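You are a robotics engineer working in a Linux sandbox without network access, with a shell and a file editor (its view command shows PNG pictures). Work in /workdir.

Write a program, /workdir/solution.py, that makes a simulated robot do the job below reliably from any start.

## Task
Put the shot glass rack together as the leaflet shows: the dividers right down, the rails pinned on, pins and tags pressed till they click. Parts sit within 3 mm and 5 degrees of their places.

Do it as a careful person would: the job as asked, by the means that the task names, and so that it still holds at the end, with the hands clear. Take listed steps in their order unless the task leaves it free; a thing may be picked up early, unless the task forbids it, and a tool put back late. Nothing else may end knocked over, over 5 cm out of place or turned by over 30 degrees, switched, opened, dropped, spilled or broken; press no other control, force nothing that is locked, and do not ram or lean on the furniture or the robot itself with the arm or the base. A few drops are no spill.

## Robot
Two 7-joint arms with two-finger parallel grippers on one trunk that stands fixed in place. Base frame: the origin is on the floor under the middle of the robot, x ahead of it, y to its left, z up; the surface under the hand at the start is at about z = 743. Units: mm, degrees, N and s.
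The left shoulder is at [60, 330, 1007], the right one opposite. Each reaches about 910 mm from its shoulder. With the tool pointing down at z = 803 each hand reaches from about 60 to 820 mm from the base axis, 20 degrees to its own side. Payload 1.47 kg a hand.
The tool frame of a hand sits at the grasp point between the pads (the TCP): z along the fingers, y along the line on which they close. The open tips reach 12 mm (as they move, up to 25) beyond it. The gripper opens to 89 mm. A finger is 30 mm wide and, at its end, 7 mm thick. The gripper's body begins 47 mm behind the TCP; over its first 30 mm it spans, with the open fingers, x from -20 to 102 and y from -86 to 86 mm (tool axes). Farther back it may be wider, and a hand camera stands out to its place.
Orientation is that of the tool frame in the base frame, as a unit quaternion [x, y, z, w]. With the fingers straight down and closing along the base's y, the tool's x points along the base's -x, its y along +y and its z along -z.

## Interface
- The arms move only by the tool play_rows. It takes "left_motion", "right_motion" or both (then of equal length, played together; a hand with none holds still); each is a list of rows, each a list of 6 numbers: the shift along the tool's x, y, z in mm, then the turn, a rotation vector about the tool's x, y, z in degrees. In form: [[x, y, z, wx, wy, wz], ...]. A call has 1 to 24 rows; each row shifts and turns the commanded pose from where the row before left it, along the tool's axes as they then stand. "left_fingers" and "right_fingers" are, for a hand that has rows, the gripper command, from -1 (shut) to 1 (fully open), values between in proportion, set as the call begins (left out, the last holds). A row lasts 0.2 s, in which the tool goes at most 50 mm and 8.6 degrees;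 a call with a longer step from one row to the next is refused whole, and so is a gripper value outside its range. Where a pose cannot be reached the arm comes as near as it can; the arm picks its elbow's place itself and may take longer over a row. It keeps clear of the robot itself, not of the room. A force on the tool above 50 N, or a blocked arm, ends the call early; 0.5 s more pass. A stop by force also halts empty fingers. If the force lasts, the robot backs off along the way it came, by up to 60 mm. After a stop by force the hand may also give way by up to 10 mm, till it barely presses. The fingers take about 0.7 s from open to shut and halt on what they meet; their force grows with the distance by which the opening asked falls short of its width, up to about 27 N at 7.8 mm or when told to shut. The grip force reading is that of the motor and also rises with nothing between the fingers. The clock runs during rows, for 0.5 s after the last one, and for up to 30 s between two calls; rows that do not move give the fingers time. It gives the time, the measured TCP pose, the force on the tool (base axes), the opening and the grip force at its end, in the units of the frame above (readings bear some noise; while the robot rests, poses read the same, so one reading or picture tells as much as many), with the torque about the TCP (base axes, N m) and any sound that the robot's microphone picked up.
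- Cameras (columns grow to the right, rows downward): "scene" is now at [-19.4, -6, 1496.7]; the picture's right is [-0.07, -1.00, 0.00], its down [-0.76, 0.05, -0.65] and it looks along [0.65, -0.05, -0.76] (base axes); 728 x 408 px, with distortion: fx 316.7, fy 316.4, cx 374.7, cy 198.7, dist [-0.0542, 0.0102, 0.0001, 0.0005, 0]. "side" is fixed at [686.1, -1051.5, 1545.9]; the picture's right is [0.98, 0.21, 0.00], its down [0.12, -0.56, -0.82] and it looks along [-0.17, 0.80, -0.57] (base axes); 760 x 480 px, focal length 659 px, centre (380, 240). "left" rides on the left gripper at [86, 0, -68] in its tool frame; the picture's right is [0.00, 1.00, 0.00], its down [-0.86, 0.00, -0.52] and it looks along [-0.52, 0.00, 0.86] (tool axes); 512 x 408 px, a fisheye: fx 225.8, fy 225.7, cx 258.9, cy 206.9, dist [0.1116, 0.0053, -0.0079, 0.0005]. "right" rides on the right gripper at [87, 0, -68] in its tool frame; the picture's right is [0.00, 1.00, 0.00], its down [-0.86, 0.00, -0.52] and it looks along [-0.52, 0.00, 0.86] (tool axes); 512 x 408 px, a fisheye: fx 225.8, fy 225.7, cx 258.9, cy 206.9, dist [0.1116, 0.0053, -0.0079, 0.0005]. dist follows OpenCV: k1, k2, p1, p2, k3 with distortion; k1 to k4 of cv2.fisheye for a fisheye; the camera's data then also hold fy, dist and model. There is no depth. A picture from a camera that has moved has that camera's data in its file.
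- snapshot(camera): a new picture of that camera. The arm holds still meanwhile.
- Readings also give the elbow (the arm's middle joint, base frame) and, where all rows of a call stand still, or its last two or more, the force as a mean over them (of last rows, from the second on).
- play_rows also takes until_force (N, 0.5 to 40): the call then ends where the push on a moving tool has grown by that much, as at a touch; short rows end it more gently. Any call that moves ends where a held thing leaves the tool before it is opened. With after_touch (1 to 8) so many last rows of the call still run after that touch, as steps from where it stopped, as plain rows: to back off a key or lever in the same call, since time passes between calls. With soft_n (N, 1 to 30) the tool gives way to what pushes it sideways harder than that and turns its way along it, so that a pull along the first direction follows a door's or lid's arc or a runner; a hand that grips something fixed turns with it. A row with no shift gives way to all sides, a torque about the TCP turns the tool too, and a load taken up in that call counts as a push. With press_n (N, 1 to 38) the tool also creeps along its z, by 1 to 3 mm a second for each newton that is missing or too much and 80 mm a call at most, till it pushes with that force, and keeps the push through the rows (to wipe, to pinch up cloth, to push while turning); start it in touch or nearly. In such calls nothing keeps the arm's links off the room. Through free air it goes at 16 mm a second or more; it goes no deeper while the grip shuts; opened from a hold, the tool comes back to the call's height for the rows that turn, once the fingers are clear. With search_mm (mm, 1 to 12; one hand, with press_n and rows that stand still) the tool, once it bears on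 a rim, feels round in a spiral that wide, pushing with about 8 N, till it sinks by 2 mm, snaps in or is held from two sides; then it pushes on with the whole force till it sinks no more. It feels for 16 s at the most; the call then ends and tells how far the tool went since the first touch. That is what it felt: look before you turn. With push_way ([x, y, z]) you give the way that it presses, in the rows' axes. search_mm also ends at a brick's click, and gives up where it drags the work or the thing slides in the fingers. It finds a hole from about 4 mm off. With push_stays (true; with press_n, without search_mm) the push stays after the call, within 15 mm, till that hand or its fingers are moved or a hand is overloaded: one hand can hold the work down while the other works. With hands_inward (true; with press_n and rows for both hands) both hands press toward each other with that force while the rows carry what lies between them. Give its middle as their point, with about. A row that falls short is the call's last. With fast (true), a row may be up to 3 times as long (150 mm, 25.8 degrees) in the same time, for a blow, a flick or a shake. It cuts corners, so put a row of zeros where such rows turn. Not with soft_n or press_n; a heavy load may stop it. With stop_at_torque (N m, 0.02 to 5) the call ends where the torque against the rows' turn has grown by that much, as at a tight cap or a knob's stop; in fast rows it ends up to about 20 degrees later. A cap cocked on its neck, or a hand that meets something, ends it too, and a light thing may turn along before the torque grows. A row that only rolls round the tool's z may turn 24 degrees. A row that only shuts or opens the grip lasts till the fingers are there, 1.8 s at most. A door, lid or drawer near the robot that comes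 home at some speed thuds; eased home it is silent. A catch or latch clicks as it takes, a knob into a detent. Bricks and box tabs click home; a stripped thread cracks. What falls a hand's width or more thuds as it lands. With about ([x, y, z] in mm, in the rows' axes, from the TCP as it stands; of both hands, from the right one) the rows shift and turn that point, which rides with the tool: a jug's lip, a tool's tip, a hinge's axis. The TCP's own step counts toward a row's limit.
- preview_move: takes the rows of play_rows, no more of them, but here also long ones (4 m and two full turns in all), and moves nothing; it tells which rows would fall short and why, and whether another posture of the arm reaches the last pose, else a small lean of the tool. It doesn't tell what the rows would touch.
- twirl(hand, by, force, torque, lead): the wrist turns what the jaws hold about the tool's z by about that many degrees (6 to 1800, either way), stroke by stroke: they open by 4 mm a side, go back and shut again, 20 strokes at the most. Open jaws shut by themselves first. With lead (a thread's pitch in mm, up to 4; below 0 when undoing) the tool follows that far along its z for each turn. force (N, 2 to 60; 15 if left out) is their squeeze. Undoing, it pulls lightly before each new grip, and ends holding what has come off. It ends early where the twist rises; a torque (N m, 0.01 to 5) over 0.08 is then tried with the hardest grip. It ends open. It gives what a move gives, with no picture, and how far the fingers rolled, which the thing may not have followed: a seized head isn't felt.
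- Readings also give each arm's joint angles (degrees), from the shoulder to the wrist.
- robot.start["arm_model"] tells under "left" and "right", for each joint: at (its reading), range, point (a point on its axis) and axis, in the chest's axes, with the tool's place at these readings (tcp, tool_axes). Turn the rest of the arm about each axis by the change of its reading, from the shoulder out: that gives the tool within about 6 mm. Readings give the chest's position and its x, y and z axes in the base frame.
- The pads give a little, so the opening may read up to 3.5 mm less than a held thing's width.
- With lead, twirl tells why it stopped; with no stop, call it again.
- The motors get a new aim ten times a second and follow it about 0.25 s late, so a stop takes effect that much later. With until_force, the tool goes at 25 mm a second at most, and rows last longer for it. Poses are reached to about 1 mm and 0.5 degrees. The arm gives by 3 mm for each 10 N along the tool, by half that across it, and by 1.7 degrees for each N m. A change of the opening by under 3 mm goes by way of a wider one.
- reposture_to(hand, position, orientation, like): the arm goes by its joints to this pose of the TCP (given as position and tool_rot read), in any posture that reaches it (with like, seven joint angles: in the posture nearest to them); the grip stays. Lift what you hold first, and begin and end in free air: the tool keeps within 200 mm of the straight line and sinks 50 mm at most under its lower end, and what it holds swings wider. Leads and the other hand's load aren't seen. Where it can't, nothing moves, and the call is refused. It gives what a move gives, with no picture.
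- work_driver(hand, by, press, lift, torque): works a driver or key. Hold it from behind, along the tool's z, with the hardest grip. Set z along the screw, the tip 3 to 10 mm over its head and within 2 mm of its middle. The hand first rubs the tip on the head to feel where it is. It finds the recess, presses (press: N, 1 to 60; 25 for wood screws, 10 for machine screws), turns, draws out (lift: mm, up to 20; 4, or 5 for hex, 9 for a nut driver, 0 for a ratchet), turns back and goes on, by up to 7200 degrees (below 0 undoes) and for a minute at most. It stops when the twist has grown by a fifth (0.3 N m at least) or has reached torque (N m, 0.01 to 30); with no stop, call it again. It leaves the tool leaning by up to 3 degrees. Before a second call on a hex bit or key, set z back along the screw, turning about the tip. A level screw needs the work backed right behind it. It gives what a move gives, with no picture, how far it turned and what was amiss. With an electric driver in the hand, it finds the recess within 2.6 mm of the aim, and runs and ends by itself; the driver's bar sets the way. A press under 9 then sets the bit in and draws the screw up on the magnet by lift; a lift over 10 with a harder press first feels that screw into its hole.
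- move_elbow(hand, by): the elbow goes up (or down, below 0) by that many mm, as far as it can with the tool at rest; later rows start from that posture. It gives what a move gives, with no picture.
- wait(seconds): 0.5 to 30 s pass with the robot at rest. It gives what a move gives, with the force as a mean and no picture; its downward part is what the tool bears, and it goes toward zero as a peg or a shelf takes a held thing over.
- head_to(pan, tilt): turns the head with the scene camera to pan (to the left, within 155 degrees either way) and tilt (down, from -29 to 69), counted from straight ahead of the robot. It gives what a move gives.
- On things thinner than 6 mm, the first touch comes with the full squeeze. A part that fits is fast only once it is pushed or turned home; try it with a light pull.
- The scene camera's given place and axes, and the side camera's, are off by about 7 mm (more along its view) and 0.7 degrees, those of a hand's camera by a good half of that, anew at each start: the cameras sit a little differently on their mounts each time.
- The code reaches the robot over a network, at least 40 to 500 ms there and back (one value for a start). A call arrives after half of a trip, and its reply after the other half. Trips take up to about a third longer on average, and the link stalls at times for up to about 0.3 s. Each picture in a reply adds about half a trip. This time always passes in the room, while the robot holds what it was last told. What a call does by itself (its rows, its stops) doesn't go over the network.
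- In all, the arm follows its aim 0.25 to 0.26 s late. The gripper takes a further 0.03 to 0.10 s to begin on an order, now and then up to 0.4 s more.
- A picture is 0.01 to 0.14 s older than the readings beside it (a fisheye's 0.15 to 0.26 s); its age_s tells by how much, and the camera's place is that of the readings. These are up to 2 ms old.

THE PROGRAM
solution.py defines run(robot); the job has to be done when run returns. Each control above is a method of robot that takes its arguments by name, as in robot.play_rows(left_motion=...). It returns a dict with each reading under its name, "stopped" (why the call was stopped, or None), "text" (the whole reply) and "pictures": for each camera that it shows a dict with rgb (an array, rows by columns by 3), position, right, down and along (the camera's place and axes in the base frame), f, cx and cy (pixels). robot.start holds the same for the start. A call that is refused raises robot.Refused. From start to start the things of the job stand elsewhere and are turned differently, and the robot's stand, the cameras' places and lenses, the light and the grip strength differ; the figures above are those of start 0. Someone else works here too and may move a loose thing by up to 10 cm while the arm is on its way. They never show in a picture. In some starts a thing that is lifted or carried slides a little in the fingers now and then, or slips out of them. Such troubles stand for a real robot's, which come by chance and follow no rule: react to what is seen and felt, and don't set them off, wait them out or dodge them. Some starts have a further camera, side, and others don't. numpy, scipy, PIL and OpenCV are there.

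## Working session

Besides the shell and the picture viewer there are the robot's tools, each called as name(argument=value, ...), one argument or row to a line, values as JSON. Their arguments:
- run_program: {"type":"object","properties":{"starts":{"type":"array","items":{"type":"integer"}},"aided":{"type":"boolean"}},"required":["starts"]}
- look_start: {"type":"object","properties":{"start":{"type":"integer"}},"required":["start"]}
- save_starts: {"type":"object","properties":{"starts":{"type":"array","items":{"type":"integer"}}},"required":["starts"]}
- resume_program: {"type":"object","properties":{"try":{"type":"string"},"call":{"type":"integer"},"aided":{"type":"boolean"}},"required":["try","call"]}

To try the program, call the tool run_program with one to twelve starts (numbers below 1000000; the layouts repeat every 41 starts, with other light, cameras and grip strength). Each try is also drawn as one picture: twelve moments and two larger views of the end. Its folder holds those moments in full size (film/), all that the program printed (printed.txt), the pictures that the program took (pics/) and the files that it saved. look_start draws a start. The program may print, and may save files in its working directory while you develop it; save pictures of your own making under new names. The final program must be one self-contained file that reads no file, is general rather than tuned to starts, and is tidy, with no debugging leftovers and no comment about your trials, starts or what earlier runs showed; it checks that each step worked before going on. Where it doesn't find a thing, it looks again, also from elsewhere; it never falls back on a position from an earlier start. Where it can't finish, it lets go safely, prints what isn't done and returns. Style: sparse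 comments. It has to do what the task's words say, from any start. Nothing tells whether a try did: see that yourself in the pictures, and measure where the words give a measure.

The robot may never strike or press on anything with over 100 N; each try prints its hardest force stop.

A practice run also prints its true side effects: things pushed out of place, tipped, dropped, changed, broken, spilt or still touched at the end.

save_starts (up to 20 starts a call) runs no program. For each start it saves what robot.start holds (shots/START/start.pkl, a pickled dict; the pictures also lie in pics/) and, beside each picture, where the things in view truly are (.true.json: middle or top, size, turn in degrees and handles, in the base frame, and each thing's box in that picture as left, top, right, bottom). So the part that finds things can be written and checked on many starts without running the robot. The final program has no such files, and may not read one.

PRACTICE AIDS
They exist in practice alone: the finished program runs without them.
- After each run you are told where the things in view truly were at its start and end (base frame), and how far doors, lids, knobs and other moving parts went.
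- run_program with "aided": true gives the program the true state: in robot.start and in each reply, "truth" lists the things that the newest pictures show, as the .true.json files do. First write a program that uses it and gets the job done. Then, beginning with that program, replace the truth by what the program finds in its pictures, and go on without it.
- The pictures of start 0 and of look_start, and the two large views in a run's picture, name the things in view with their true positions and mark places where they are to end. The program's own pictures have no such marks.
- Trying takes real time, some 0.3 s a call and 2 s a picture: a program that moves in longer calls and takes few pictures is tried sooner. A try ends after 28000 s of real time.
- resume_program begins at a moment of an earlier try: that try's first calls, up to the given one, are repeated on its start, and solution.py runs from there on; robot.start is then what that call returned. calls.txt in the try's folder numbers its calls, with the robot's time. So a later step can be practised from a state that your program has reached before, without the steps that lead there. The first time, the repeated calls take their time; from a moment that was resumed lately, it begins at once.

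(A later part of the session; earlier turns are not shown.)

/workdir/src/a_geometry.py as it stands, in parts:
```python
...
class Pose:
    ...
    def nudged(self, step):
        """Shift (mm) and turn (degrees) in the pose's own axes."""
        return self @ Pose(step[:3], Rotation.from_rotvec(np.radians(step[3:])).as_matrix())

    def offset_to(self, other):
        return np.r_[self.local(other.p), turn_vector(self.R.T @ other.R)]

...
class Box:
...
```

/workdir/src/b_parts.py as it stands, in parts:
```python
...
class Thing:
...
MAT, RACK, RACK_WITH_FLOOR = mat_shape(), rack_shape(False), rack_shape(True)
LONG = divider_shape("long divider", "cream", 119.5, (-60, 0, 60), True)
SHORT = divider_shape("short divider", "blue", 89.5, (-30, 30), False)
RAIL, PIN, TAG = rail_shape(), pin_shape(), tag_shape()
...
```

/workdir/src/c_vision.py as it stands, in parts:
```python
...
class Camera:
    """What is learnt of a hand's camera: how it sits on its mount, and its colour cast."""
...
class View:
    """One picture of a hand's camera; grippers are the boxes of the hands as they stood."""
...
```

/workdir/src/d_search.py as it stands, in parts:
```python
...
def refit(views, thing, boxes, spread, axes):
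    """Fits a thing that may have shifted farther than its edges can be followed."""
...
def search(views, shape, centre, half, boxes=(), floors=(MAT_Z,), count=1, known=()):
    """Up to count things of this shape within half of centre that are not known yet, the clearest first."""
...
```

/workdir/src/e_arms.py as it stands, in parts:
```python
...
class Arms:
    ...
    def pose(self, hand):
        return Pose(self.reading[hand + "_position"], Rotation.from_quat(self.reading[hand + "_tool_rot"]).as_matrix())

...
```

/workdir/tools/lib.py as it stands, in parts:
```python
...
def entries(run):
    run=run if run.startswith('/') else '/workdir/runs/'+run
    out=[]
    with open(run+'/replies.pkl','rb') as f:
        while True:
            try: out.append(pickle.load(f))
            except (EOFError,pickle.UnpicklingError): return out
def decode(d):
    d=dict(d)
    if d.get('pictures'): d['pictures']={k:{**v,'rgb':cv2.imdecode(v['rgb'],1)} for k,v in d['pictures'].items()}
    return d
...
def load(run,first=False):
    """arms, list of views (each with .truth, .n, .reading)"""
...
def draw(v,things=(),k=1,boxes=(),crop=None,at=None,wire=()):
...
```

```bash
cd /workdir; cut -c1-210 runs/009_start0/debug.txt | head -120
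```

```text
[#6 p2 4s]   park right
[#11 p3 10s]   search rack 1 1s
[#11 p3 10s]       rack q0.82 [606.   29.  743.4] yaw 167.1 tilt 0.5 | err [-2.  3.  0.] y-13 t0
[#20 p6 22s]   park left
[#34 p10 41s] calibrated [607.8  26.1 743. ] yaw 167.1 tilt 0.0 [array([-2.1, -0.7,  1.6, -0.6, -0.3, -0.1]), array([-2.8,  1.3, -0.6, -0. ,  0.1,  0. ])]
[#34 p10 41s]   search mat 1 1s
[#34 p10 41s]       mat q0.76 [616.8  18.7 743. ] yaw -0.2 tilt 0.0 
[#56 p16 85s]   search rail 2 5s
[#56 p16 85s]       rail q0.90 [ 621.  -120.1  749.1] yaw 179.0 tilt 0.1 | err [-0. -0.  0.] y-1 t0
[#56 p16 85s]       rail q0.86 [ 622.7 -176.4  748.9] yaw 7.2 tilt 0.0 | err [-0. -0. -0.] y7 t0
[#56 p16 85s]   search pin 4 9s
[#56 p16 85s]       pin q0.91 [ 439.7 -264.   749.8] yaw 167.5 tilt 90.8 | err [-1.  0.  1.] y168 t90
[#56 p16 85s]       pin q0.91 [ 635.7 -345.4  747.6] yaw -131.7 tilt 75.5 | err [-1. -0.  1.] y-131 t77
[#56 p16 85s]       pin q0.90 [ 518.9 -342.6  748.1] yaw -94.9 tilt 73.0 | err [-1.  0.  1.] y-89 t77
[#56 p16 85s]       pin q0.85 [ 678.4 -457.3  747.7] yaw -166.3 tilt 62.4 | err [  41. -112.    1.] y-131 t77
[#56 p16 85s]       pin q0.83 [ 685.2 -273.1  753.1] yaw 178.3 tilt 90.7 | err [-1. -0.  1.] y178 t90
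[#56 p16 85s]   search tag 2 4s
[#56 p16 85s]       tag q0.90 [ 768.5 -268.9  755.6] yaw 39.1 tilt 2.3 | err [-1.  0.  1.] y130 t0
[#56 p16 85s]       tag q0.85 [ 701.1 -332.2  753.3] yaw -178.8 tilt 3.6 | err [-1. -0.  1.] y92 t0
[#68 p20 114s]   search long divider 2 6s
[#68 p20 114s]       long divider q0.82 [618.8 195.  770.6] yaw -0.1 tilt 0.2 | err [-0. -0.  1.] y0 t0
[#68 p20 114s]       long divider q0.76 [619.  230.7 770.7] yaw -0.2 tilt 0.3 | err [-0. -0.  1.] y0 t0
[#68 p20 114s]       long divider q0.15 [625.9 211.4 770.2] yaw 169.6 tilt 0.6 | err [ 7. 16.  0.] y0 t0
[#68 p20 114s]   search short divider 3 6s
[#68 p20 114s]       short divider q0.86 [619.  303.2 770.4] yaw -0.2 tilt 0.2 | err [0. 0. 0.] y0 t0
[#68 p20 114s]       short divider q0.80 [619.2 267.3 770.3] yaw -0.1 tilt 0.2 | err [0. 0. 0.] y0 t0
[#68 p20 114s]       short divider q0.80 [618.9 339.1 770.3] yaw -0.1 tilt 0.6 | err [-0.  0.  0.] y0 t0
[#68 p20 114s]       short divider q0.36 [617.3 321.2 768.2] yaw 167.3 tilt 1.8 | err [ -2. -18.  -2.] y0 t0
[#68 p20 114s]  choose rack [607.8  26.1 743. ] left FIT w 4.0 gap 20.0 aside 0 lean 0 yaw -103 cost 2.8
[#72 p21 134s]     recheck rack q0.75 [608.2  25.9 742.9] yaw 167.1 tilt 0.1 | err [ 0. -0. -0.] y-13 t0 moved [ 0.4 -0.1 -0.1  0.1  0.   0. ] 1s
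[#75 p21 142s]     feel left True rest [ 0.6  1.  -0.1] F [-0.5, -0.2, -0.3]
[#78 p21 146s]  picked True gap 4.0
[#78 p21 146s]   park right
[#83 p21 155s]     feel left True rest [ 2.4 -0.4 -1.6] F [0.1, -0.1, -3.1]
   . #84 left [354.8, 122.1, 795.4] F [0.8, 0.3, -1.6] gap 4.0 stopped in row 9 (left hand): the force on the tool changed by as much as was asked; the c 
[#84 p21 158s]     feel left False rest [  0.8  -0.1 -14.5] F [0.8, 0.3, -1.6]
[#86 p21 161s] FILL 0 long divider
[#86 p21 161s]  choose long divider [618.8 195.  770.6] left FIT w 3 gap 19 aside 0 lean 0 yaw 180 cost 3.2
[#89 p22 164s]     recheck long divider q0.84 [619.3 195.  770.6] yaw -0.1 tilt 0.5 | err [ 0. -0.  1.] y0 t0 moved [ 0.5 -0.   0.   0.4 -0.2 -0. ] 0s
[#96 p22 175s]     feel left True rest [0.4 1.4 1.2] F [0.7, 0.2, 0.7]
[#100 p22 181s]  picked True gap 2.7
[#107 p24 194s]   watch {'left': (array([386.,  -0., 881.]), 90), 'right': (array([493.,   1., 983.]), -180)}
[#107 p24 194s]     locate_rack rack q0.78 [355.6  -0.  739.9] yaw 90.0 tilt 0.0 | err [-0. -0. -0.] y-90 t0 moved [-0.1  0.2 -0.1  0.   0.  -0. ] 0s
[#107 p24 194s]     measure_load long divider q0.89 [385.3  -0.4 849.8] yaw -90.4 tilt 0.4 | err [-1. -0. -0.] y-90 t0 moved [ 0.1  0.4  0.4  0.2 -0.2  0.3] 0s
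[#114 p24 205s]     feel left True rest [ 1.4  0.  -0.3] F [-0.2, -0.1, 0.3]
[#115 p24 209s]     feel left True rest [ 0.4  0.9 -0.2] F [-0.1, 1.1, -0.1]
   . #116 left [386.3, 1.1, 803.3] F [0.4, -0.5, 0.6] gap 2.7 stopped in row 12 (left hand): the force on the tool changed by as much as was asked; the  
[#116 p24 212s]     feel left False rest [-0.2 -0.8 -6.4] F [0.4, -0.5, 0.6]
[#120 p26 215s]     locate_rack rack q0.81 [355.7   0.2 740.1] yaw 90.2 tilt 0.0 | err [-0.  0.  0.] y-90 t0 moved [0.1 0.2 0.3 0.  0.  0.2] 0s
[#120 p26 215s]     misplacement long divider q0.74 [385.9   3.1 772.9] yaw 90.2 tilt 0.1 | err [-0.  2.  1.] y-90 t0 moved [ 2.8 -0.2  0.8  0.1  0.  -0. ] 4s
[#120 p26 215s] PRINT Trying again: the long divider does not sit right.
[#120 p26 215s] FILL 0 long divider
[#120 p26 215s]  choose long divider [385.9   3.1 772.9] left FIT w 3 gap 19 aside 0 lean 0 yaw 90 cost 3.0
[#123 p27 220s]     recheck long divider q0.79 [386.    3.  772.9] yaw 90.2 tilt 0.0 | err [0. 2. 1.] y-90 t0 moved [ 0.1 -0.1  0.1 -0.  -0.1 -0. ] 0s
[#126 p27 226s]     feel left True rest [-0.6 -0.6 -0.1] F [0.0, 0.2, -0.2]
[#130 p27 232s]  picked True gap 2.9
[#136 p29 236s]   watch {'left': (array([386.,   2., 883.]), 90), 'right': (array([493.,   1., 984.]), -180)}
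[#136 p29 236s]     locate_rack rack q0.77 [356.3   0.3 739.9] yaw 89.9 tilt 0.1 | err [-1.  0. -0.] y-90 t0 moved [ 0.5  0.1 -0.3  0.  -0.1 -0.3] 2s
[#136 p29 236s]     measure_load long divider q0.89 [386.1  -0.6 850.5] yaw 90.2 tilt 0.1 | err [0. 0. 0.] y-90 t0 moved [ 2.4  0.3  0.5  0.2 -0.   0.3] 0s
[#142 p29 247s]     feel left True rest [-0.1  0.3  1. ] F [-0.3, -0.7, -0.3]
[#143 p29 251s]     feel left True rest [-0.1  0.3 -1.5] F [0.4, -0.4, -0.7]
   . #144 left [387.0, 3.8, 804.6] F [0.1, 0.6, 0.9] gap 2.7 stopped in row 13 (left hand): the force on the tool changed by as much as was asked; the  
[#144 p29 254s]     feel left False rest [-0.3 -0.4 -6.4] F [0.1, 0.6, 0.9]
[#148 p31 257s]     locate_rack rack q0.78 [356.8   0.6 739.9] yaw 90.1 tilt 0.0 | err [-0. -0. -0.] y-90 t0 moved [0.5 0.3 0.1 0.  0.  0.2] 3s
[#148 p31 257s]     misplacement long divider q0.76 [386.1  -3.6 771.9] yaw 90.1 tilt 1.9 | err [-1. -5. -0.] y-90 t0 moved [-4.2  0.6  0.   1.9 -0.1  0. ] 5s
[#148 p31 257s] PRINT Trying again: the long divider does not sit right.
[#148 p31 257s] FILL 0 long divider
[#148 p31 257s]  choose long divider [386.1  -3.6 771.9] right FIT w 3 gap 19 aside 0 lean 2 yaw -90 cost 2.9
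[#148 p31 257s]   park left
[#153 p32 272s]     recheck long divider q0.94 [385.8  -2.5 772. ] yaw 90.1 tilt 1.8 | err [-1. -3. -0.] y-90 t0 moved [-0.4  1.2  0.  -0.  -0.1  0. ] 0s
[#160 p32 283s]     feel right True rest [-1.4 -0.6  0.6] F [0.3, 0.0, -0.2]
[#164 p32 290s]  picked True gap 2.7
[#171 p34 300s]   watch {'left': (array([490.,   1., 980.]), 180), 'right': (array([386.,   1., 882.]), -90)}
[#171 p34 300s]     locate_rack rack q0.76 [356.1   0.3 740. ] yaw 90.1 tilt 0.1 | err [-1.  0. -0.] y-90 t0 moved [-0.6 -0.2  0.1  0.  -0.   0. ] 3s
[#171 p34 300s]     measure_load long divider q0.87 [385.7   3.2 851.3] yaw 90.1 tilt 0.3 | err [-0.  0.  0.] y-90 t0 moved [ 3.1 -0.7 -0.7  0.1 -0.1  0. ] 0s
[#177 p34 312s]     feel right True rest [-0.2  0.7 -1.4] F [0.1, -0.4, -0.1]
[#178 p34 315s]     feel right True rest [0.4 1.4 2.4] F [0.5, -1.0, 0.6]
   . #179 right [387.1, -2.4, 803.1] F [0.8, 0.7, 0.6] gap 2.7 stopped in row 10 (right hand): the force on the tool changed by as much as was asked; the 
[#179 p34 318s]     feel right False rest [-0.4  0.2 -6.6] F [0.8, 0.7, 0.6]
[#183 p36 321s]     locate_rack rack q0.75 [356.6  -0.3 740.1] yaw 90.1 tilt 0.2 | err [-0. -0.  0.] y-90 t0 moved [ 0.4 -0.7  0.1  0.1  0.  -0.1] 2s
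[#183 p36 321s]     misplacement long divider q0.67 [386.8   3.2 773.5] yaw 90.0 tilt 0.4 | err [-0.  3.  1.] y-90 t0 moved [ 3.6 -0.3  1.4 -0.3  0.1 -0.1] 5s
[#183 p36 321s] PRINT Trying again: the long divider does not sit right.
[#183 p36 321s] FILL 0 long divider
[#183 p36 321s]  choose long divider [619.  230.7 770.7] left FIT w 3 gap 19 aside 0 lean 0 yaw 180 cost 3.4
[#186 p37 332s]     recheck long divider q0.78 [619.9 230.3 770.7] yaw -0.1 tilt 0.4 | err [ 1. -1.  1.] y0 t0 moved [ 0.9 -0.4 -0.  -0.2 -0.1  0.1] 0s
[#193 p37 343s]     feel left True rest [-0.5  0.1  1.4] F [0.1, -0.7, 0.4]
[#197 p37 349s]  picked True gap 3.0
[#197 p37 349s]   park right
[#206 p39 366s]   watch {'left': (array([387.,  -1., 882.]), 90), 'right': (array([488., -44., 986.]), 160)}
[#206 p39 366s]     locate_rack rack q0.81 [356.8  -0.1 740. ] yaw 90.0 tilt 0.2 | err [-0. -0.  0.] y-90 t0 moved [ 0.3  0.2 -0.  -0.  -0.  -0. ] 0s
[#206 p39 366s]     measure_load long divider q0.87 [386.9   0.9 851.9] yaw -89.8 tilt 0.8 | err [-0. -0.  1.] y-90 t1 moved [-1.2  0.2 -0.   0.3 -0.7  0.2] 0s
   . #210 left [387.0, -2.3, 857.1] F [0.0, -1.3, 0.3] gap 3.0 stopped in row 5 (left hand): the force on the tool changed by as much as was asked; the c 
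[#210 p39 372s]     feel left False rest [ 0.1  0.5 -8.7] F [0.0, -1.3, 0.3]
[#211 p39 373s] PRINT Trying again: the long divider did not go in.
[#211 p39 373s] FILL 0 long divider
[#217 p41 378s]   watch {'left': (array([388.,  -2., 882.]), 90), 'right': (array([496.,   0., 982.]), -180)}
[#217 p41 378s]     locate_rack rack q0.80 [356.8  -0.2 740. ] yaw 90.1 tilt 0.2 | err [-0. -0. -0.] y-90 t0 moved [ 0.  -0.1 -0.  -0.  -0.   0. ] 0s
[#217 p41 378s]     measure_load long divider q0.87 [387.4  -0.6 851.3] yaw -89.7 tilt 0.3 | err [ 0. -1.  0.] y-90 t0 moved [ 0.3 -0.2 -0.   0.2  0.1 -0. ] 0s
   . #224 left [385.8, -1.8, 857.1] F [-0.5, -0.7, 0.9] gap 3.0 stopped in row 6 (left hand): the force on the tool changed by as much as was asked; the c 
[#224 p41 388s]     feel left False rest [ 1.1  0.2 -8.7] F [-0.5, -0.7, 0.9]
[#225 p41 390s] PRINT Trying again: the long divider did not go in.
[#225 p41 390s]  lay_aside left
[#225 p41 390s]   park right
[#231 p41 405s]     feel left True rest [2.6 1.2 0.8] F [-0.9, 1.3, -0.8]
   . #232 left [619.2, 77.5, 801.5] F [-0.3, -0.3, -0.3] gap 3.0 stopped in row 8 (left hand): the force on the tool changed by as much as was asked; the c 
[#232 p41 407s]     feel left False rest [ -0.9   1.2 -14.6] F [-0.3, -0.3, -0.3]
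[#243 p44 420s] PRINT END calls 243 pics 44 clock 420 real 695 cpu 79
```

```bash
cd /workdir && cat >> tools/lib.py <<'E'
SH={s.name:s for s in (MAT,RACK,LONG,SHORT,RAIL,PIN,TAG)}
def pictures(run):
    out={}; n=0
    for name,args,d in entries(run)[1:]:
        n+='refused' not in d
        if name=='snapshot': out[n]=(d,args['camera'])
    return out
def fits(run):
    """records with rebuilt views"""
    P=pictures(run); out=[]; cache={}
    with open('/workdir/runs/'+run+'/fits.pkl','rb') as f:
        while True:
            try: r=pickle.load(f)
            except (EOFError,pickle.UnpicklingError): return out
            V=[]
            for n,h,mount,cast,g in r['views']:
                c=Camera.__new__(Camera); c.mount=Pose(*mount); c.cast=cast
                if n not in cache: cache[n]=decode(P[n][0])['pictures'][h]
                v=View(cache[n],c,[Box(Pose(*p),hf) for p,hf in g]); v.n=n; v.truth=P[n][0].get('truth'); V.append(v)
            r['views']=V; r['boxes']=[Box(Pose(*p),hf) for p,hf in r['boxes']]; sh=SH[r['shape']]
            if r['kind']=='refit' and sh is RACK: sh=copy.copy(RACK); sh.marks=r['marks']
            r['shape']=sh; r['result']=[Thing(sh,Pose(*p),q) for p,q in r['result']]
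            if r['kind']=='refit': r['thing']=Thing(sh,Pose(*r['pose']))
            else: r['known']=[Thing(sh,Pose(*p)) for p in r['known']]
            out.append(r)
def rerun(r):
    if r['kind']=='refit': return [refit(r['views'],r['thing'],r['boxes'],r['spread'],r['axes'])]
    return search(r['views'],r['shape'],r['centre'],r['half'],r['boxes'],r['floors'],r['count'],r['known'])
def pickfit(F,n,name): return [r for r in F if r['n']==n and r['shape'].name.startswith(name)]
E
python3 - <<'E'
exec(open('/workdir/tools/lib.py').read())
F=fits('009_start0')
r=pickfit(F,120,'long')[0]
ims=[draw(v,[r['thing']],2.4,r['boxes'],crop=330) for v in r['views']]
r=pickfit(F,56,'pin')[0]; t=r['result'][3]
small=[draw(v,[t],5,r['boxes'],crop=110,at=t.pose.p) for v in r['views']]
ims.append(np.hstack(small[:3])); ims.append(np.hstack(small[3:]))
cv2.imwrite('view/a.png',np.vstack([np.hstack(ims[:2]),np.hstack(ims[2:])]))
E
```

```text
(no output)
```

View /workdir/view/a.png

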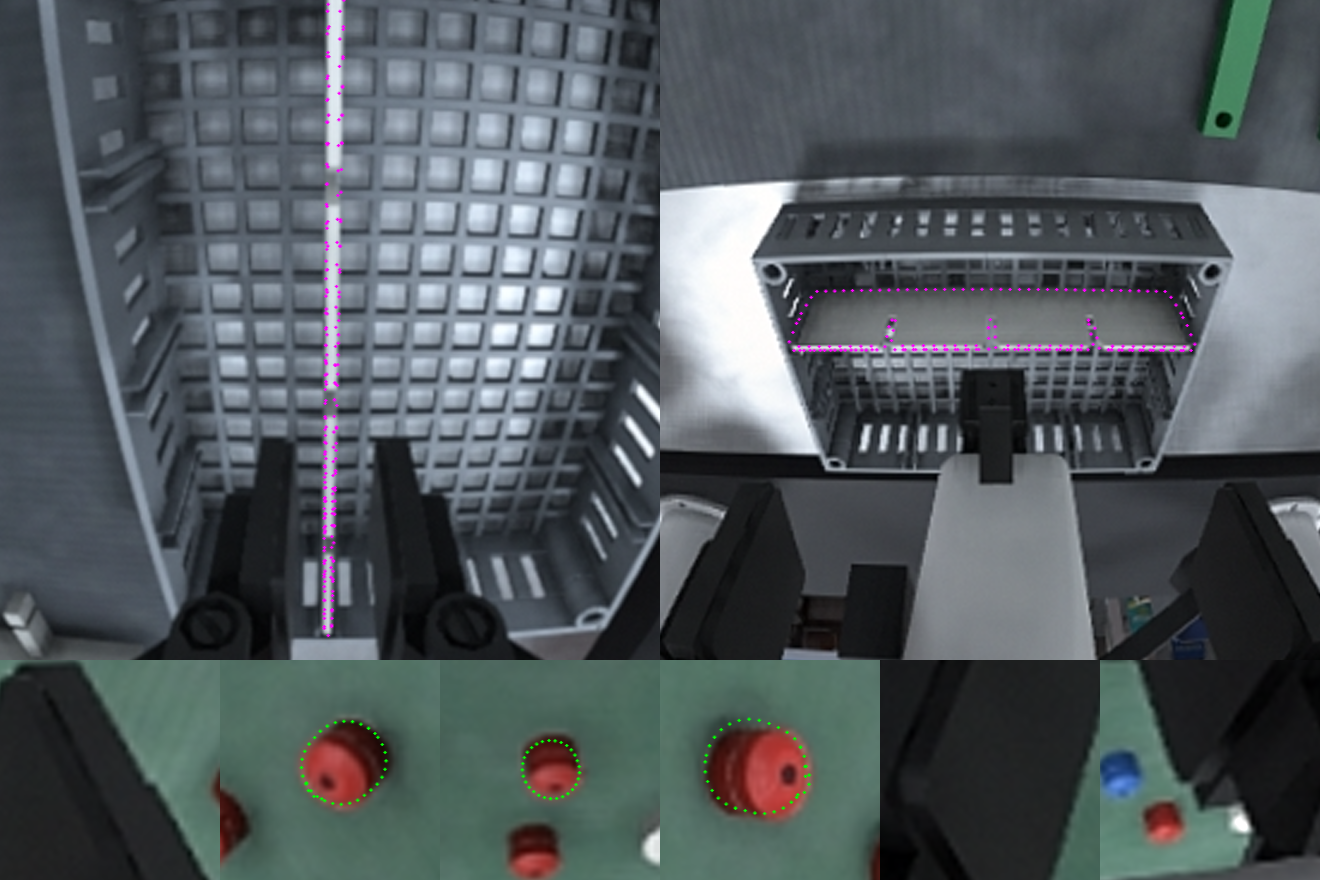

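```bash
cd /workdir && python3 - <<'E'
exec(open('/workdir/tools/lib.py').read())
np.set_printoptions(precision=2)
def show(run,a,b):
    n=0; prev=None
    for name,args,d in entries(run)[1:]:
        n+='refused' not in d
        if name=='play_rows':
            h='left' if 'left_motion' in args else 'right'
            P=Pose(d[h+'_position'],Rotation.from_quat(d[h+'_tool_rot']).as_matrix())
            if a<=n<=b and prev is not None:
                Q=Pose(prev[h+'_position'],Rotation.from_quat(prev[h+'_tool_rot']).as_matrix()); G=Q
                for r in args[h+'_motion']: G=G.nudged(np.array(r))
                print(n,d['clock'],h,len(args[h+'_motion']),'asked',Q.offset_to(G),'got',Q.offset_to(P),'left',P.offset_to(G))
            prev=d
show('009_start0',90,116); show('009_start0',154,160)
E
```

```text
90 165.7 left 5 asked [ 2.38  0.22 31.47 -0.09  0.23 -0.03] got [ 3.94  1.26 33.28  0.    0.57 -0.  ] left [-1.54 -1.03 -1.83 -0.1  -0.34 -0.03]
91 166.9 left 3 asked [-1.54 -1.03 -1.83 -0.1  -0.34 -0.03] got [-1.9  -1.8  -1.31 -0.57 -0.69  0.11] left [ 0.35  0.77 -0.52  0.48  0.34 -0.14]
92 168.1 left 3 asked [ 0.35  0.77 -0.52  0.48  0.34 -0.14] got [-0.4   1.2   0.01  0.57  0.69 -0.11] left [ 0.75 -0.44 -0.52 -0.1  -0.34 -0.03]
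93 169.3 left 3 asked [ 0.75 -0.44 -0.52 -0.1  -0.34 -0.03] got [ 1.51  0.19 -1.69  0.   -0.34 -0.34] left [-0.75 -0.63  1.18 -0.09  0.    0.32]
94 170.5 left 3 asked [-0.75 -0.63  1.18 -0.09  0.    0.32] got [-0.9  -0.2   2.2   0.    0.    0.46] left [ 0.15 -0.44 -1.02 -0.09  0.   -0.14]
95 171.7 left 3 asked [ 0.15 -0.44 -1.02 -0.09  0.   -0.14] got [-0.1 -1.  -0.9  0.   0.   0. ] left [ 0.25  0.56 -0.13 -0.09  0.   -0.14]
96 174.7 left 12 asked [ 0.25  0.61 25.87 -0.09  0.   -0.14] got [-0.19  2.05 27.1  -0.   -0.12 -0.46] left [ 0.45 -1.44 -1.22 -0.09  0.11  0.32]
97 176.1 left 3 asked [0. 0. 0. 0. 0. 0.] got [ 0.2  -0.5  -0.1   0.23  0.    0.11] left [-0.2   0.5   0.1  -0.23 -0.   -0.11]
98 177.2 left 3 asked [0. 0. 0. 0. 0. 0.] got [0. 0. 0. 0. 0. 0.] left [0. 0. 0. 0. 0. 0.]
99 179.0 left 6 asked [ -0.06  -0.18 -30.     0.    -0.     0.  ] got [  0.84   0.83 -29.31  -0.46  -0.     0.  ] left [-0.9  -1.   -0.7   0.46  0.   -0.  ]
100 180.6 left 5 asked [ -0.  -0. -35.  -0.  -0.   0.] got [  0.13  -0.33 -36.7    0.     0.     0.  ] left [-0.13  0.33  1.7  -0.   -0.    0.  ]
102 184.5 left 16 asked [-234.76  193.01  -13.59    0.33   -0.15   90.11] got [-234.71  193.26  -12.84    0.31   -0.38   90.28] left [-0.25  0.04 -0.75  0.16  0.14 -0.16]
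104 191.9 right 24 asked [299.82 201.49 -18.89  14.51 -10.21 109.22] got [298.59 200.57 -19.99  14.38  -9.79 109.14] left [ 0.71 -1.46  0.96 -0.21 -0.3   0.14]
105 194.4 right 6 asked [ 11.58 -79.91  16.57   0.     0.     0.  ] got [ 10.89 -82.82  15.8   -0.11  -0.11   0.01] left [ 0.69  2.91  0.77  0.11  0.11 -0.01]
108 196.5 left 4 asked [-0.43 -0.39 18.97 -0.06  0.35 -0.38] got [-1.59 -0.05 19.61  0.08  0.57 -0.57] left [ 1.16 -0.33 -0.62 -0.14 -0.21  0.18]
109 197.7 left 3 asked [ 1.16 -0.33 -0.62 -0.14 -0.21  0.18] got [ 1.21 -0.39 -0.9   0.    0.    0.  ] left [-0.04  0.06  0.27 -0.14 -0.21  0.18]
110 198.8 left 3 asked [-0.04  0.06  0.27 -0.14 -0.21  0.18] got [ 0.1   0.    0.1   0.   -0.49  0.57] left [-0.14  0.06  0.17 -0.14  0.27 -0.38]
111 200.0 left 3 asked [-0.14  0.06  0.17 -0.14  0.27 -0.38] got [ 0.7   0.2   0.4  -0.57 -0.08 -0.57] left [-0.84 -0.14 -0.22  0.42  0.35  0.19]
112 201.2 left 3 asked [-0.84 -0.14 -0.22  0.42  0.35  0.19] got [-1.19 -0.91 -0.    0.56  0.57  0.  ] left [ 0.36  0.76 -0.23 -0.14 -0.21  0.18]
113 202.4 left 3 asked [ 0.36  0.76 -0.23 -0.14 -0.21  0.18] got [ 0.1   0.7   0.   -0.   -0.    0.57] left [ 0.26  0.06 -0.23 -0.14 -0.21 -0.38]
114 205.0 left 10 asked [ 0.21  0.04 12.77 -0.14 -0.21 -0.38] got [ 0.25  1.48 12.5  -0.32 -0.16 -0.32] left [-0.04 -1.44  0.26  0.18 -0.05 -0.06]
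115 208.6 left 15 asked [-0.09 -1.73 40.26  0.18 -0.05 -0.06] got [ 0.85 -1.28 40.09  0.32 -0.16 -0.  ] left [-0.94 -0.44  0.17 -0.14  0.11 -0.06]
116 211.7 left 14 asked [-0.92 -0.46 12.17 -0.14  0.11 -0.06] got [-1.69 -0.61  5.8   0.    0.    0.  ] left [ 0.77  0.15  6.37 -0.14  0.11 -0.06]
154 274.4 right 5 asked [ 2.18 -1.41 28.68 -0.04  0.16 -0.14] got [ 2.28 -3.26 27.62  0.    0.    0.  ] left [-0.09  1.85  1.06 -0.04  0.16 -0.14]
155 275.6 right 3 asked [-0.09  1.85  1.06 -0.04  0.16 -0.14] got [ 0.6   2.53  0.81 -0.08  0.4  -0.49] left [-0.69 -0.68  0.25  0.04 -0.24  0.36]
156 276.8 right 3 asked [-0.69 -0.68  0.25  0.04 -0.24  0.36] got [-1.19 -1.4   0.24  0.   -0.48  0.49] left [ 0.5   0.72  0.    0.04  0.24 -0.14]
157 278.0 right 3 asked [ 0.5   0.72  0.    0.04  0.24 -0.14] got [ 0.3   1.21  0.26  0.08  0.57 -0.01] left [ 0.2  -0.49 -0.26 -0.04 -0.33 -0.13]
158 279.2 right 3 asked [ 0.2  -0.49 -0.26 -0.04 -0.33 -0.13] got [ 0.7   0.1   0.   -0.08 -0.57  0.01] left [-0.5  -0.59 -0.25  0.04  0.24 -0.14]
159 280.4 right 3 asked [-0.5  -0.59 -0.25  0.04  0.24 -0.14] got [-0.2  -1.21 -0.16  0.08  0.56 -0.5 ] left [-0.3   0.61 -0.1  -0.04 -0.32  0.36]
160 283.4 right 12 asked [-0.45  0.63 25.9  -0.04 -0.32  0.36] got [ 0.14  2.   26.45 -0.08 -0.4   0.33] left [-0.6  -1.37 -0.54  0.04  0.08  0.03]
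```

```bash
cd /workdir && grep -n -A32 "choose long divider \[61[01]" runs/009_start3/debug.txt | cut -c1-200 | head -44; grep -E "search|      (pin|tag|long|short|mat)" runs/009_start12/debug.txt runs/009_start3/debug.txt -h | grep -E "p(10|16|20) " | cut -c1-130
```

```text
88:[#184 p38 373s]  choose long divider [610.1 141.4 745.7] left PASS w 54 gap 70 aside 0 lean 1 yaw 171 cost 8.8
89-[#187 p39 382s]     recheck long divider q0.77 [611.4 140.7 745.7] yaw 170.6 tilt 89.4 | err [ 0. -0.  2.] y-9 t90 moved [ 1.3 -0.7 -0.  -0.   0.2 -0. ] 4s
90-[#194 p39 398s]     feel left True rest [ 1.7 -0.6 -0.3] F [0.0, -0.4, 0.4]
91-[#207 p42 416s] PRINT END calls 207 pics 42 clock 416 real 688 cpu 115
[#37 p10 58s]   search mat 1 1s
[#37 p10 58s]       mat q0.61 [618.7 116.7 743. ] yaw -0.2 tilt 0.0 
[#55 p16 90s]   search rail 2 4s
[#55 p16 90s]   search pin 4 9s
[#55 p16 90s]       pin q0.83 [ 678.2 -224.7  752.3] yaw -146.5 tilt 83.9 | err [-2. -1.  0.] y-144 t90
[#55 p16 90s]       pin q0.81 [ 676.2 -357.1  748.4] yaw -170.0 tilt 63.0 | err [  -4. -133.   -4.] y-144 t90
[#55 p16 90s]       pin q0.81 [ 586.9 -245.7  749.4] yaw 98.8 tilt 94.1 | err [-2. -2.  0.] y102 t90
[#55 p16 90s]       pin q0.79 [ 530.9 -184.4  763.2] yaw 38.5 tilt 17.9 | err [-4. -0.  0.] y49 t5
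[#55 p16 90s]       pin q0.77 [ 627.  -185.3  762.6] yaw -11.5 tilt 17.0 | err [ 0. -0. -0.] y165 t8
[#55 p16 90s]   search tag 2 3s
[#55 p16 90s]       tag q0.86 [ 906.  -172.4  753.9] yaw 63.9 tilt 2.6 | err [-2. -3.  2.] y156 t0
[#55 p16 90s]       tag q0.79 [ 722.1 -155.7  761.8] yaw -1.6 tilt 1.1 | err [-2. -1.  3.] y-90 t0
[#67 p20 123s]   search long divider 2 6s
[#67 p20 123s]       long divider q0.86 [618.4 294.5 770.4] yaw -0.7 tilt 0.0 | err [-1. -1.  0.] y0 t0
[#67 p20 123s]       long divider q0.71 [618.6 330.  770.6] yaw -0.8 tilt 0.3 | err [-0. -1.  1.] y0 t0
[#67 p20 123s]       long divider q0.18 [620.3 311.8 769.4] yaw 9.1 tilt 0.6 | err [ 1. 17. -1.] y0 t0
[#67 p20 123s]   search short divider 3 22s
[#67 p20 123s]       short divider q0.81 [603.8 403.4 770.1] yaw -0.8 tilt 0.2 | err [1. 0. 0.] y0 t0
[#67 p20 123s]       short divider q0.71 [619.2 366.9 770.1] yaw -0.8 tilt 0.4 | err [ 0. -0.  0.] y0 t0
[#67 p20 123s]       short divider q0.67 [621.8 452.4 772.4] yaw -0.3 tilt 29.7 | err [ 3. 13.  2.] y0 t0
[#67 p20 123s]       short divider q0.55 [612.8 426.1 773.8] yaw 179.4 tilt 26.2 | err [ -6. -13.   4.] y0 t0
[#34 p10 46s]   search mat 1 1s
[#34 p10 46s]       mat q0.70 [617.5  19.2 743. ] yaw -0.3 tilt 0.0 
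[#54 p16 86s]   search rail 2 4s
[#54 p16 86s]   search pin 4 9s
[#54 p16 86s]       pin q0.92 [ 481.2 -294.   752.8] yaw -3.7 tilt 91.3 | err [-1.  0.  1.] y-4 t90
[#54 p16 86s]       pin q0.90 [ 686.1 -368.9  749.7] yaw 164.2 tilt 89.6 | err [-1. -1.  1.] y164 t90
[#54 p16 86s]       pin q0.89 [ 566.8 -371.2  752.7] yaw -55.5 tilt 93.9 | err [-1.  1.  1.] y-57 t90
[#54 p16 86s]       pin q0.86 [ 556.3 -265.4  764.1] yaw -0.2 tilt 9.4 | err [-3. -0.  1.] y-90 t0
[#54 p16 86s]       pin q0.86 [ 677.9 -455.4  748.8] yaw -168.9 tilt 61.0 | err [ -9. -87.  -0.] y164 t90
[#54 p16 86s]   search tag 2 4s
[#54 p16 86s]       tag q0.84 [ 692.4 -275.   756. ] yaw 63.0 tilt 1.2 | err [-1. -0.  1.] y-26 t0
[#54 p16 86s]       tag q0.81 [ 799.5 -314.2  752.8] yaw 169.0 tilt 2.3 | err [-1. -1.  1.] y-99 t0
[#66 p20 117s]   search long divider 2 21s
[#66 p20 117s]       long divider q0.74 [610.1 141.4 745.7] yaw 170.6 tilt 89.3 | err [-1.  0.  2.] y-9 t90
[#66 p20 117s]       long divider q0.55 [607.9 231.  770.3] yaw -0.4 tilt 0.3 | err [-11.   0.   0.] y0 t0
[#66 p20 117s]       long divider q0.33 [622.2 244.7 774.2] yaw -0.4 tilt 30.7 | err [ 3. 14.  4.] y0 t0
[#66 p20 117s]   search short divider 3 23s
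[#66 p20 117s]       short divider q0.85 [619.  303.5 769.9] yaw -0.3 tilt 0.1 | err [-0.  1. -0.] y0 t0
[#66 p20 117s]       short divider q0.81 [618.7 267.6 770.1] yaw -0.3 tilt 0.5 | err [-0.  1.  0.] y0 t0
[#66 p20 117s]       short divider q0.72 [620.3 353.4 771.3] yaw -0.2 tilt 28.7 | err [ 1. 14.  1.] y0 t0
[#66 p20 117s]       short divider q0.51 [610.9 342.  760.1] yaw 0.3 tilt 46.4 | err [ -8.   3. -10.] y0 t0
```

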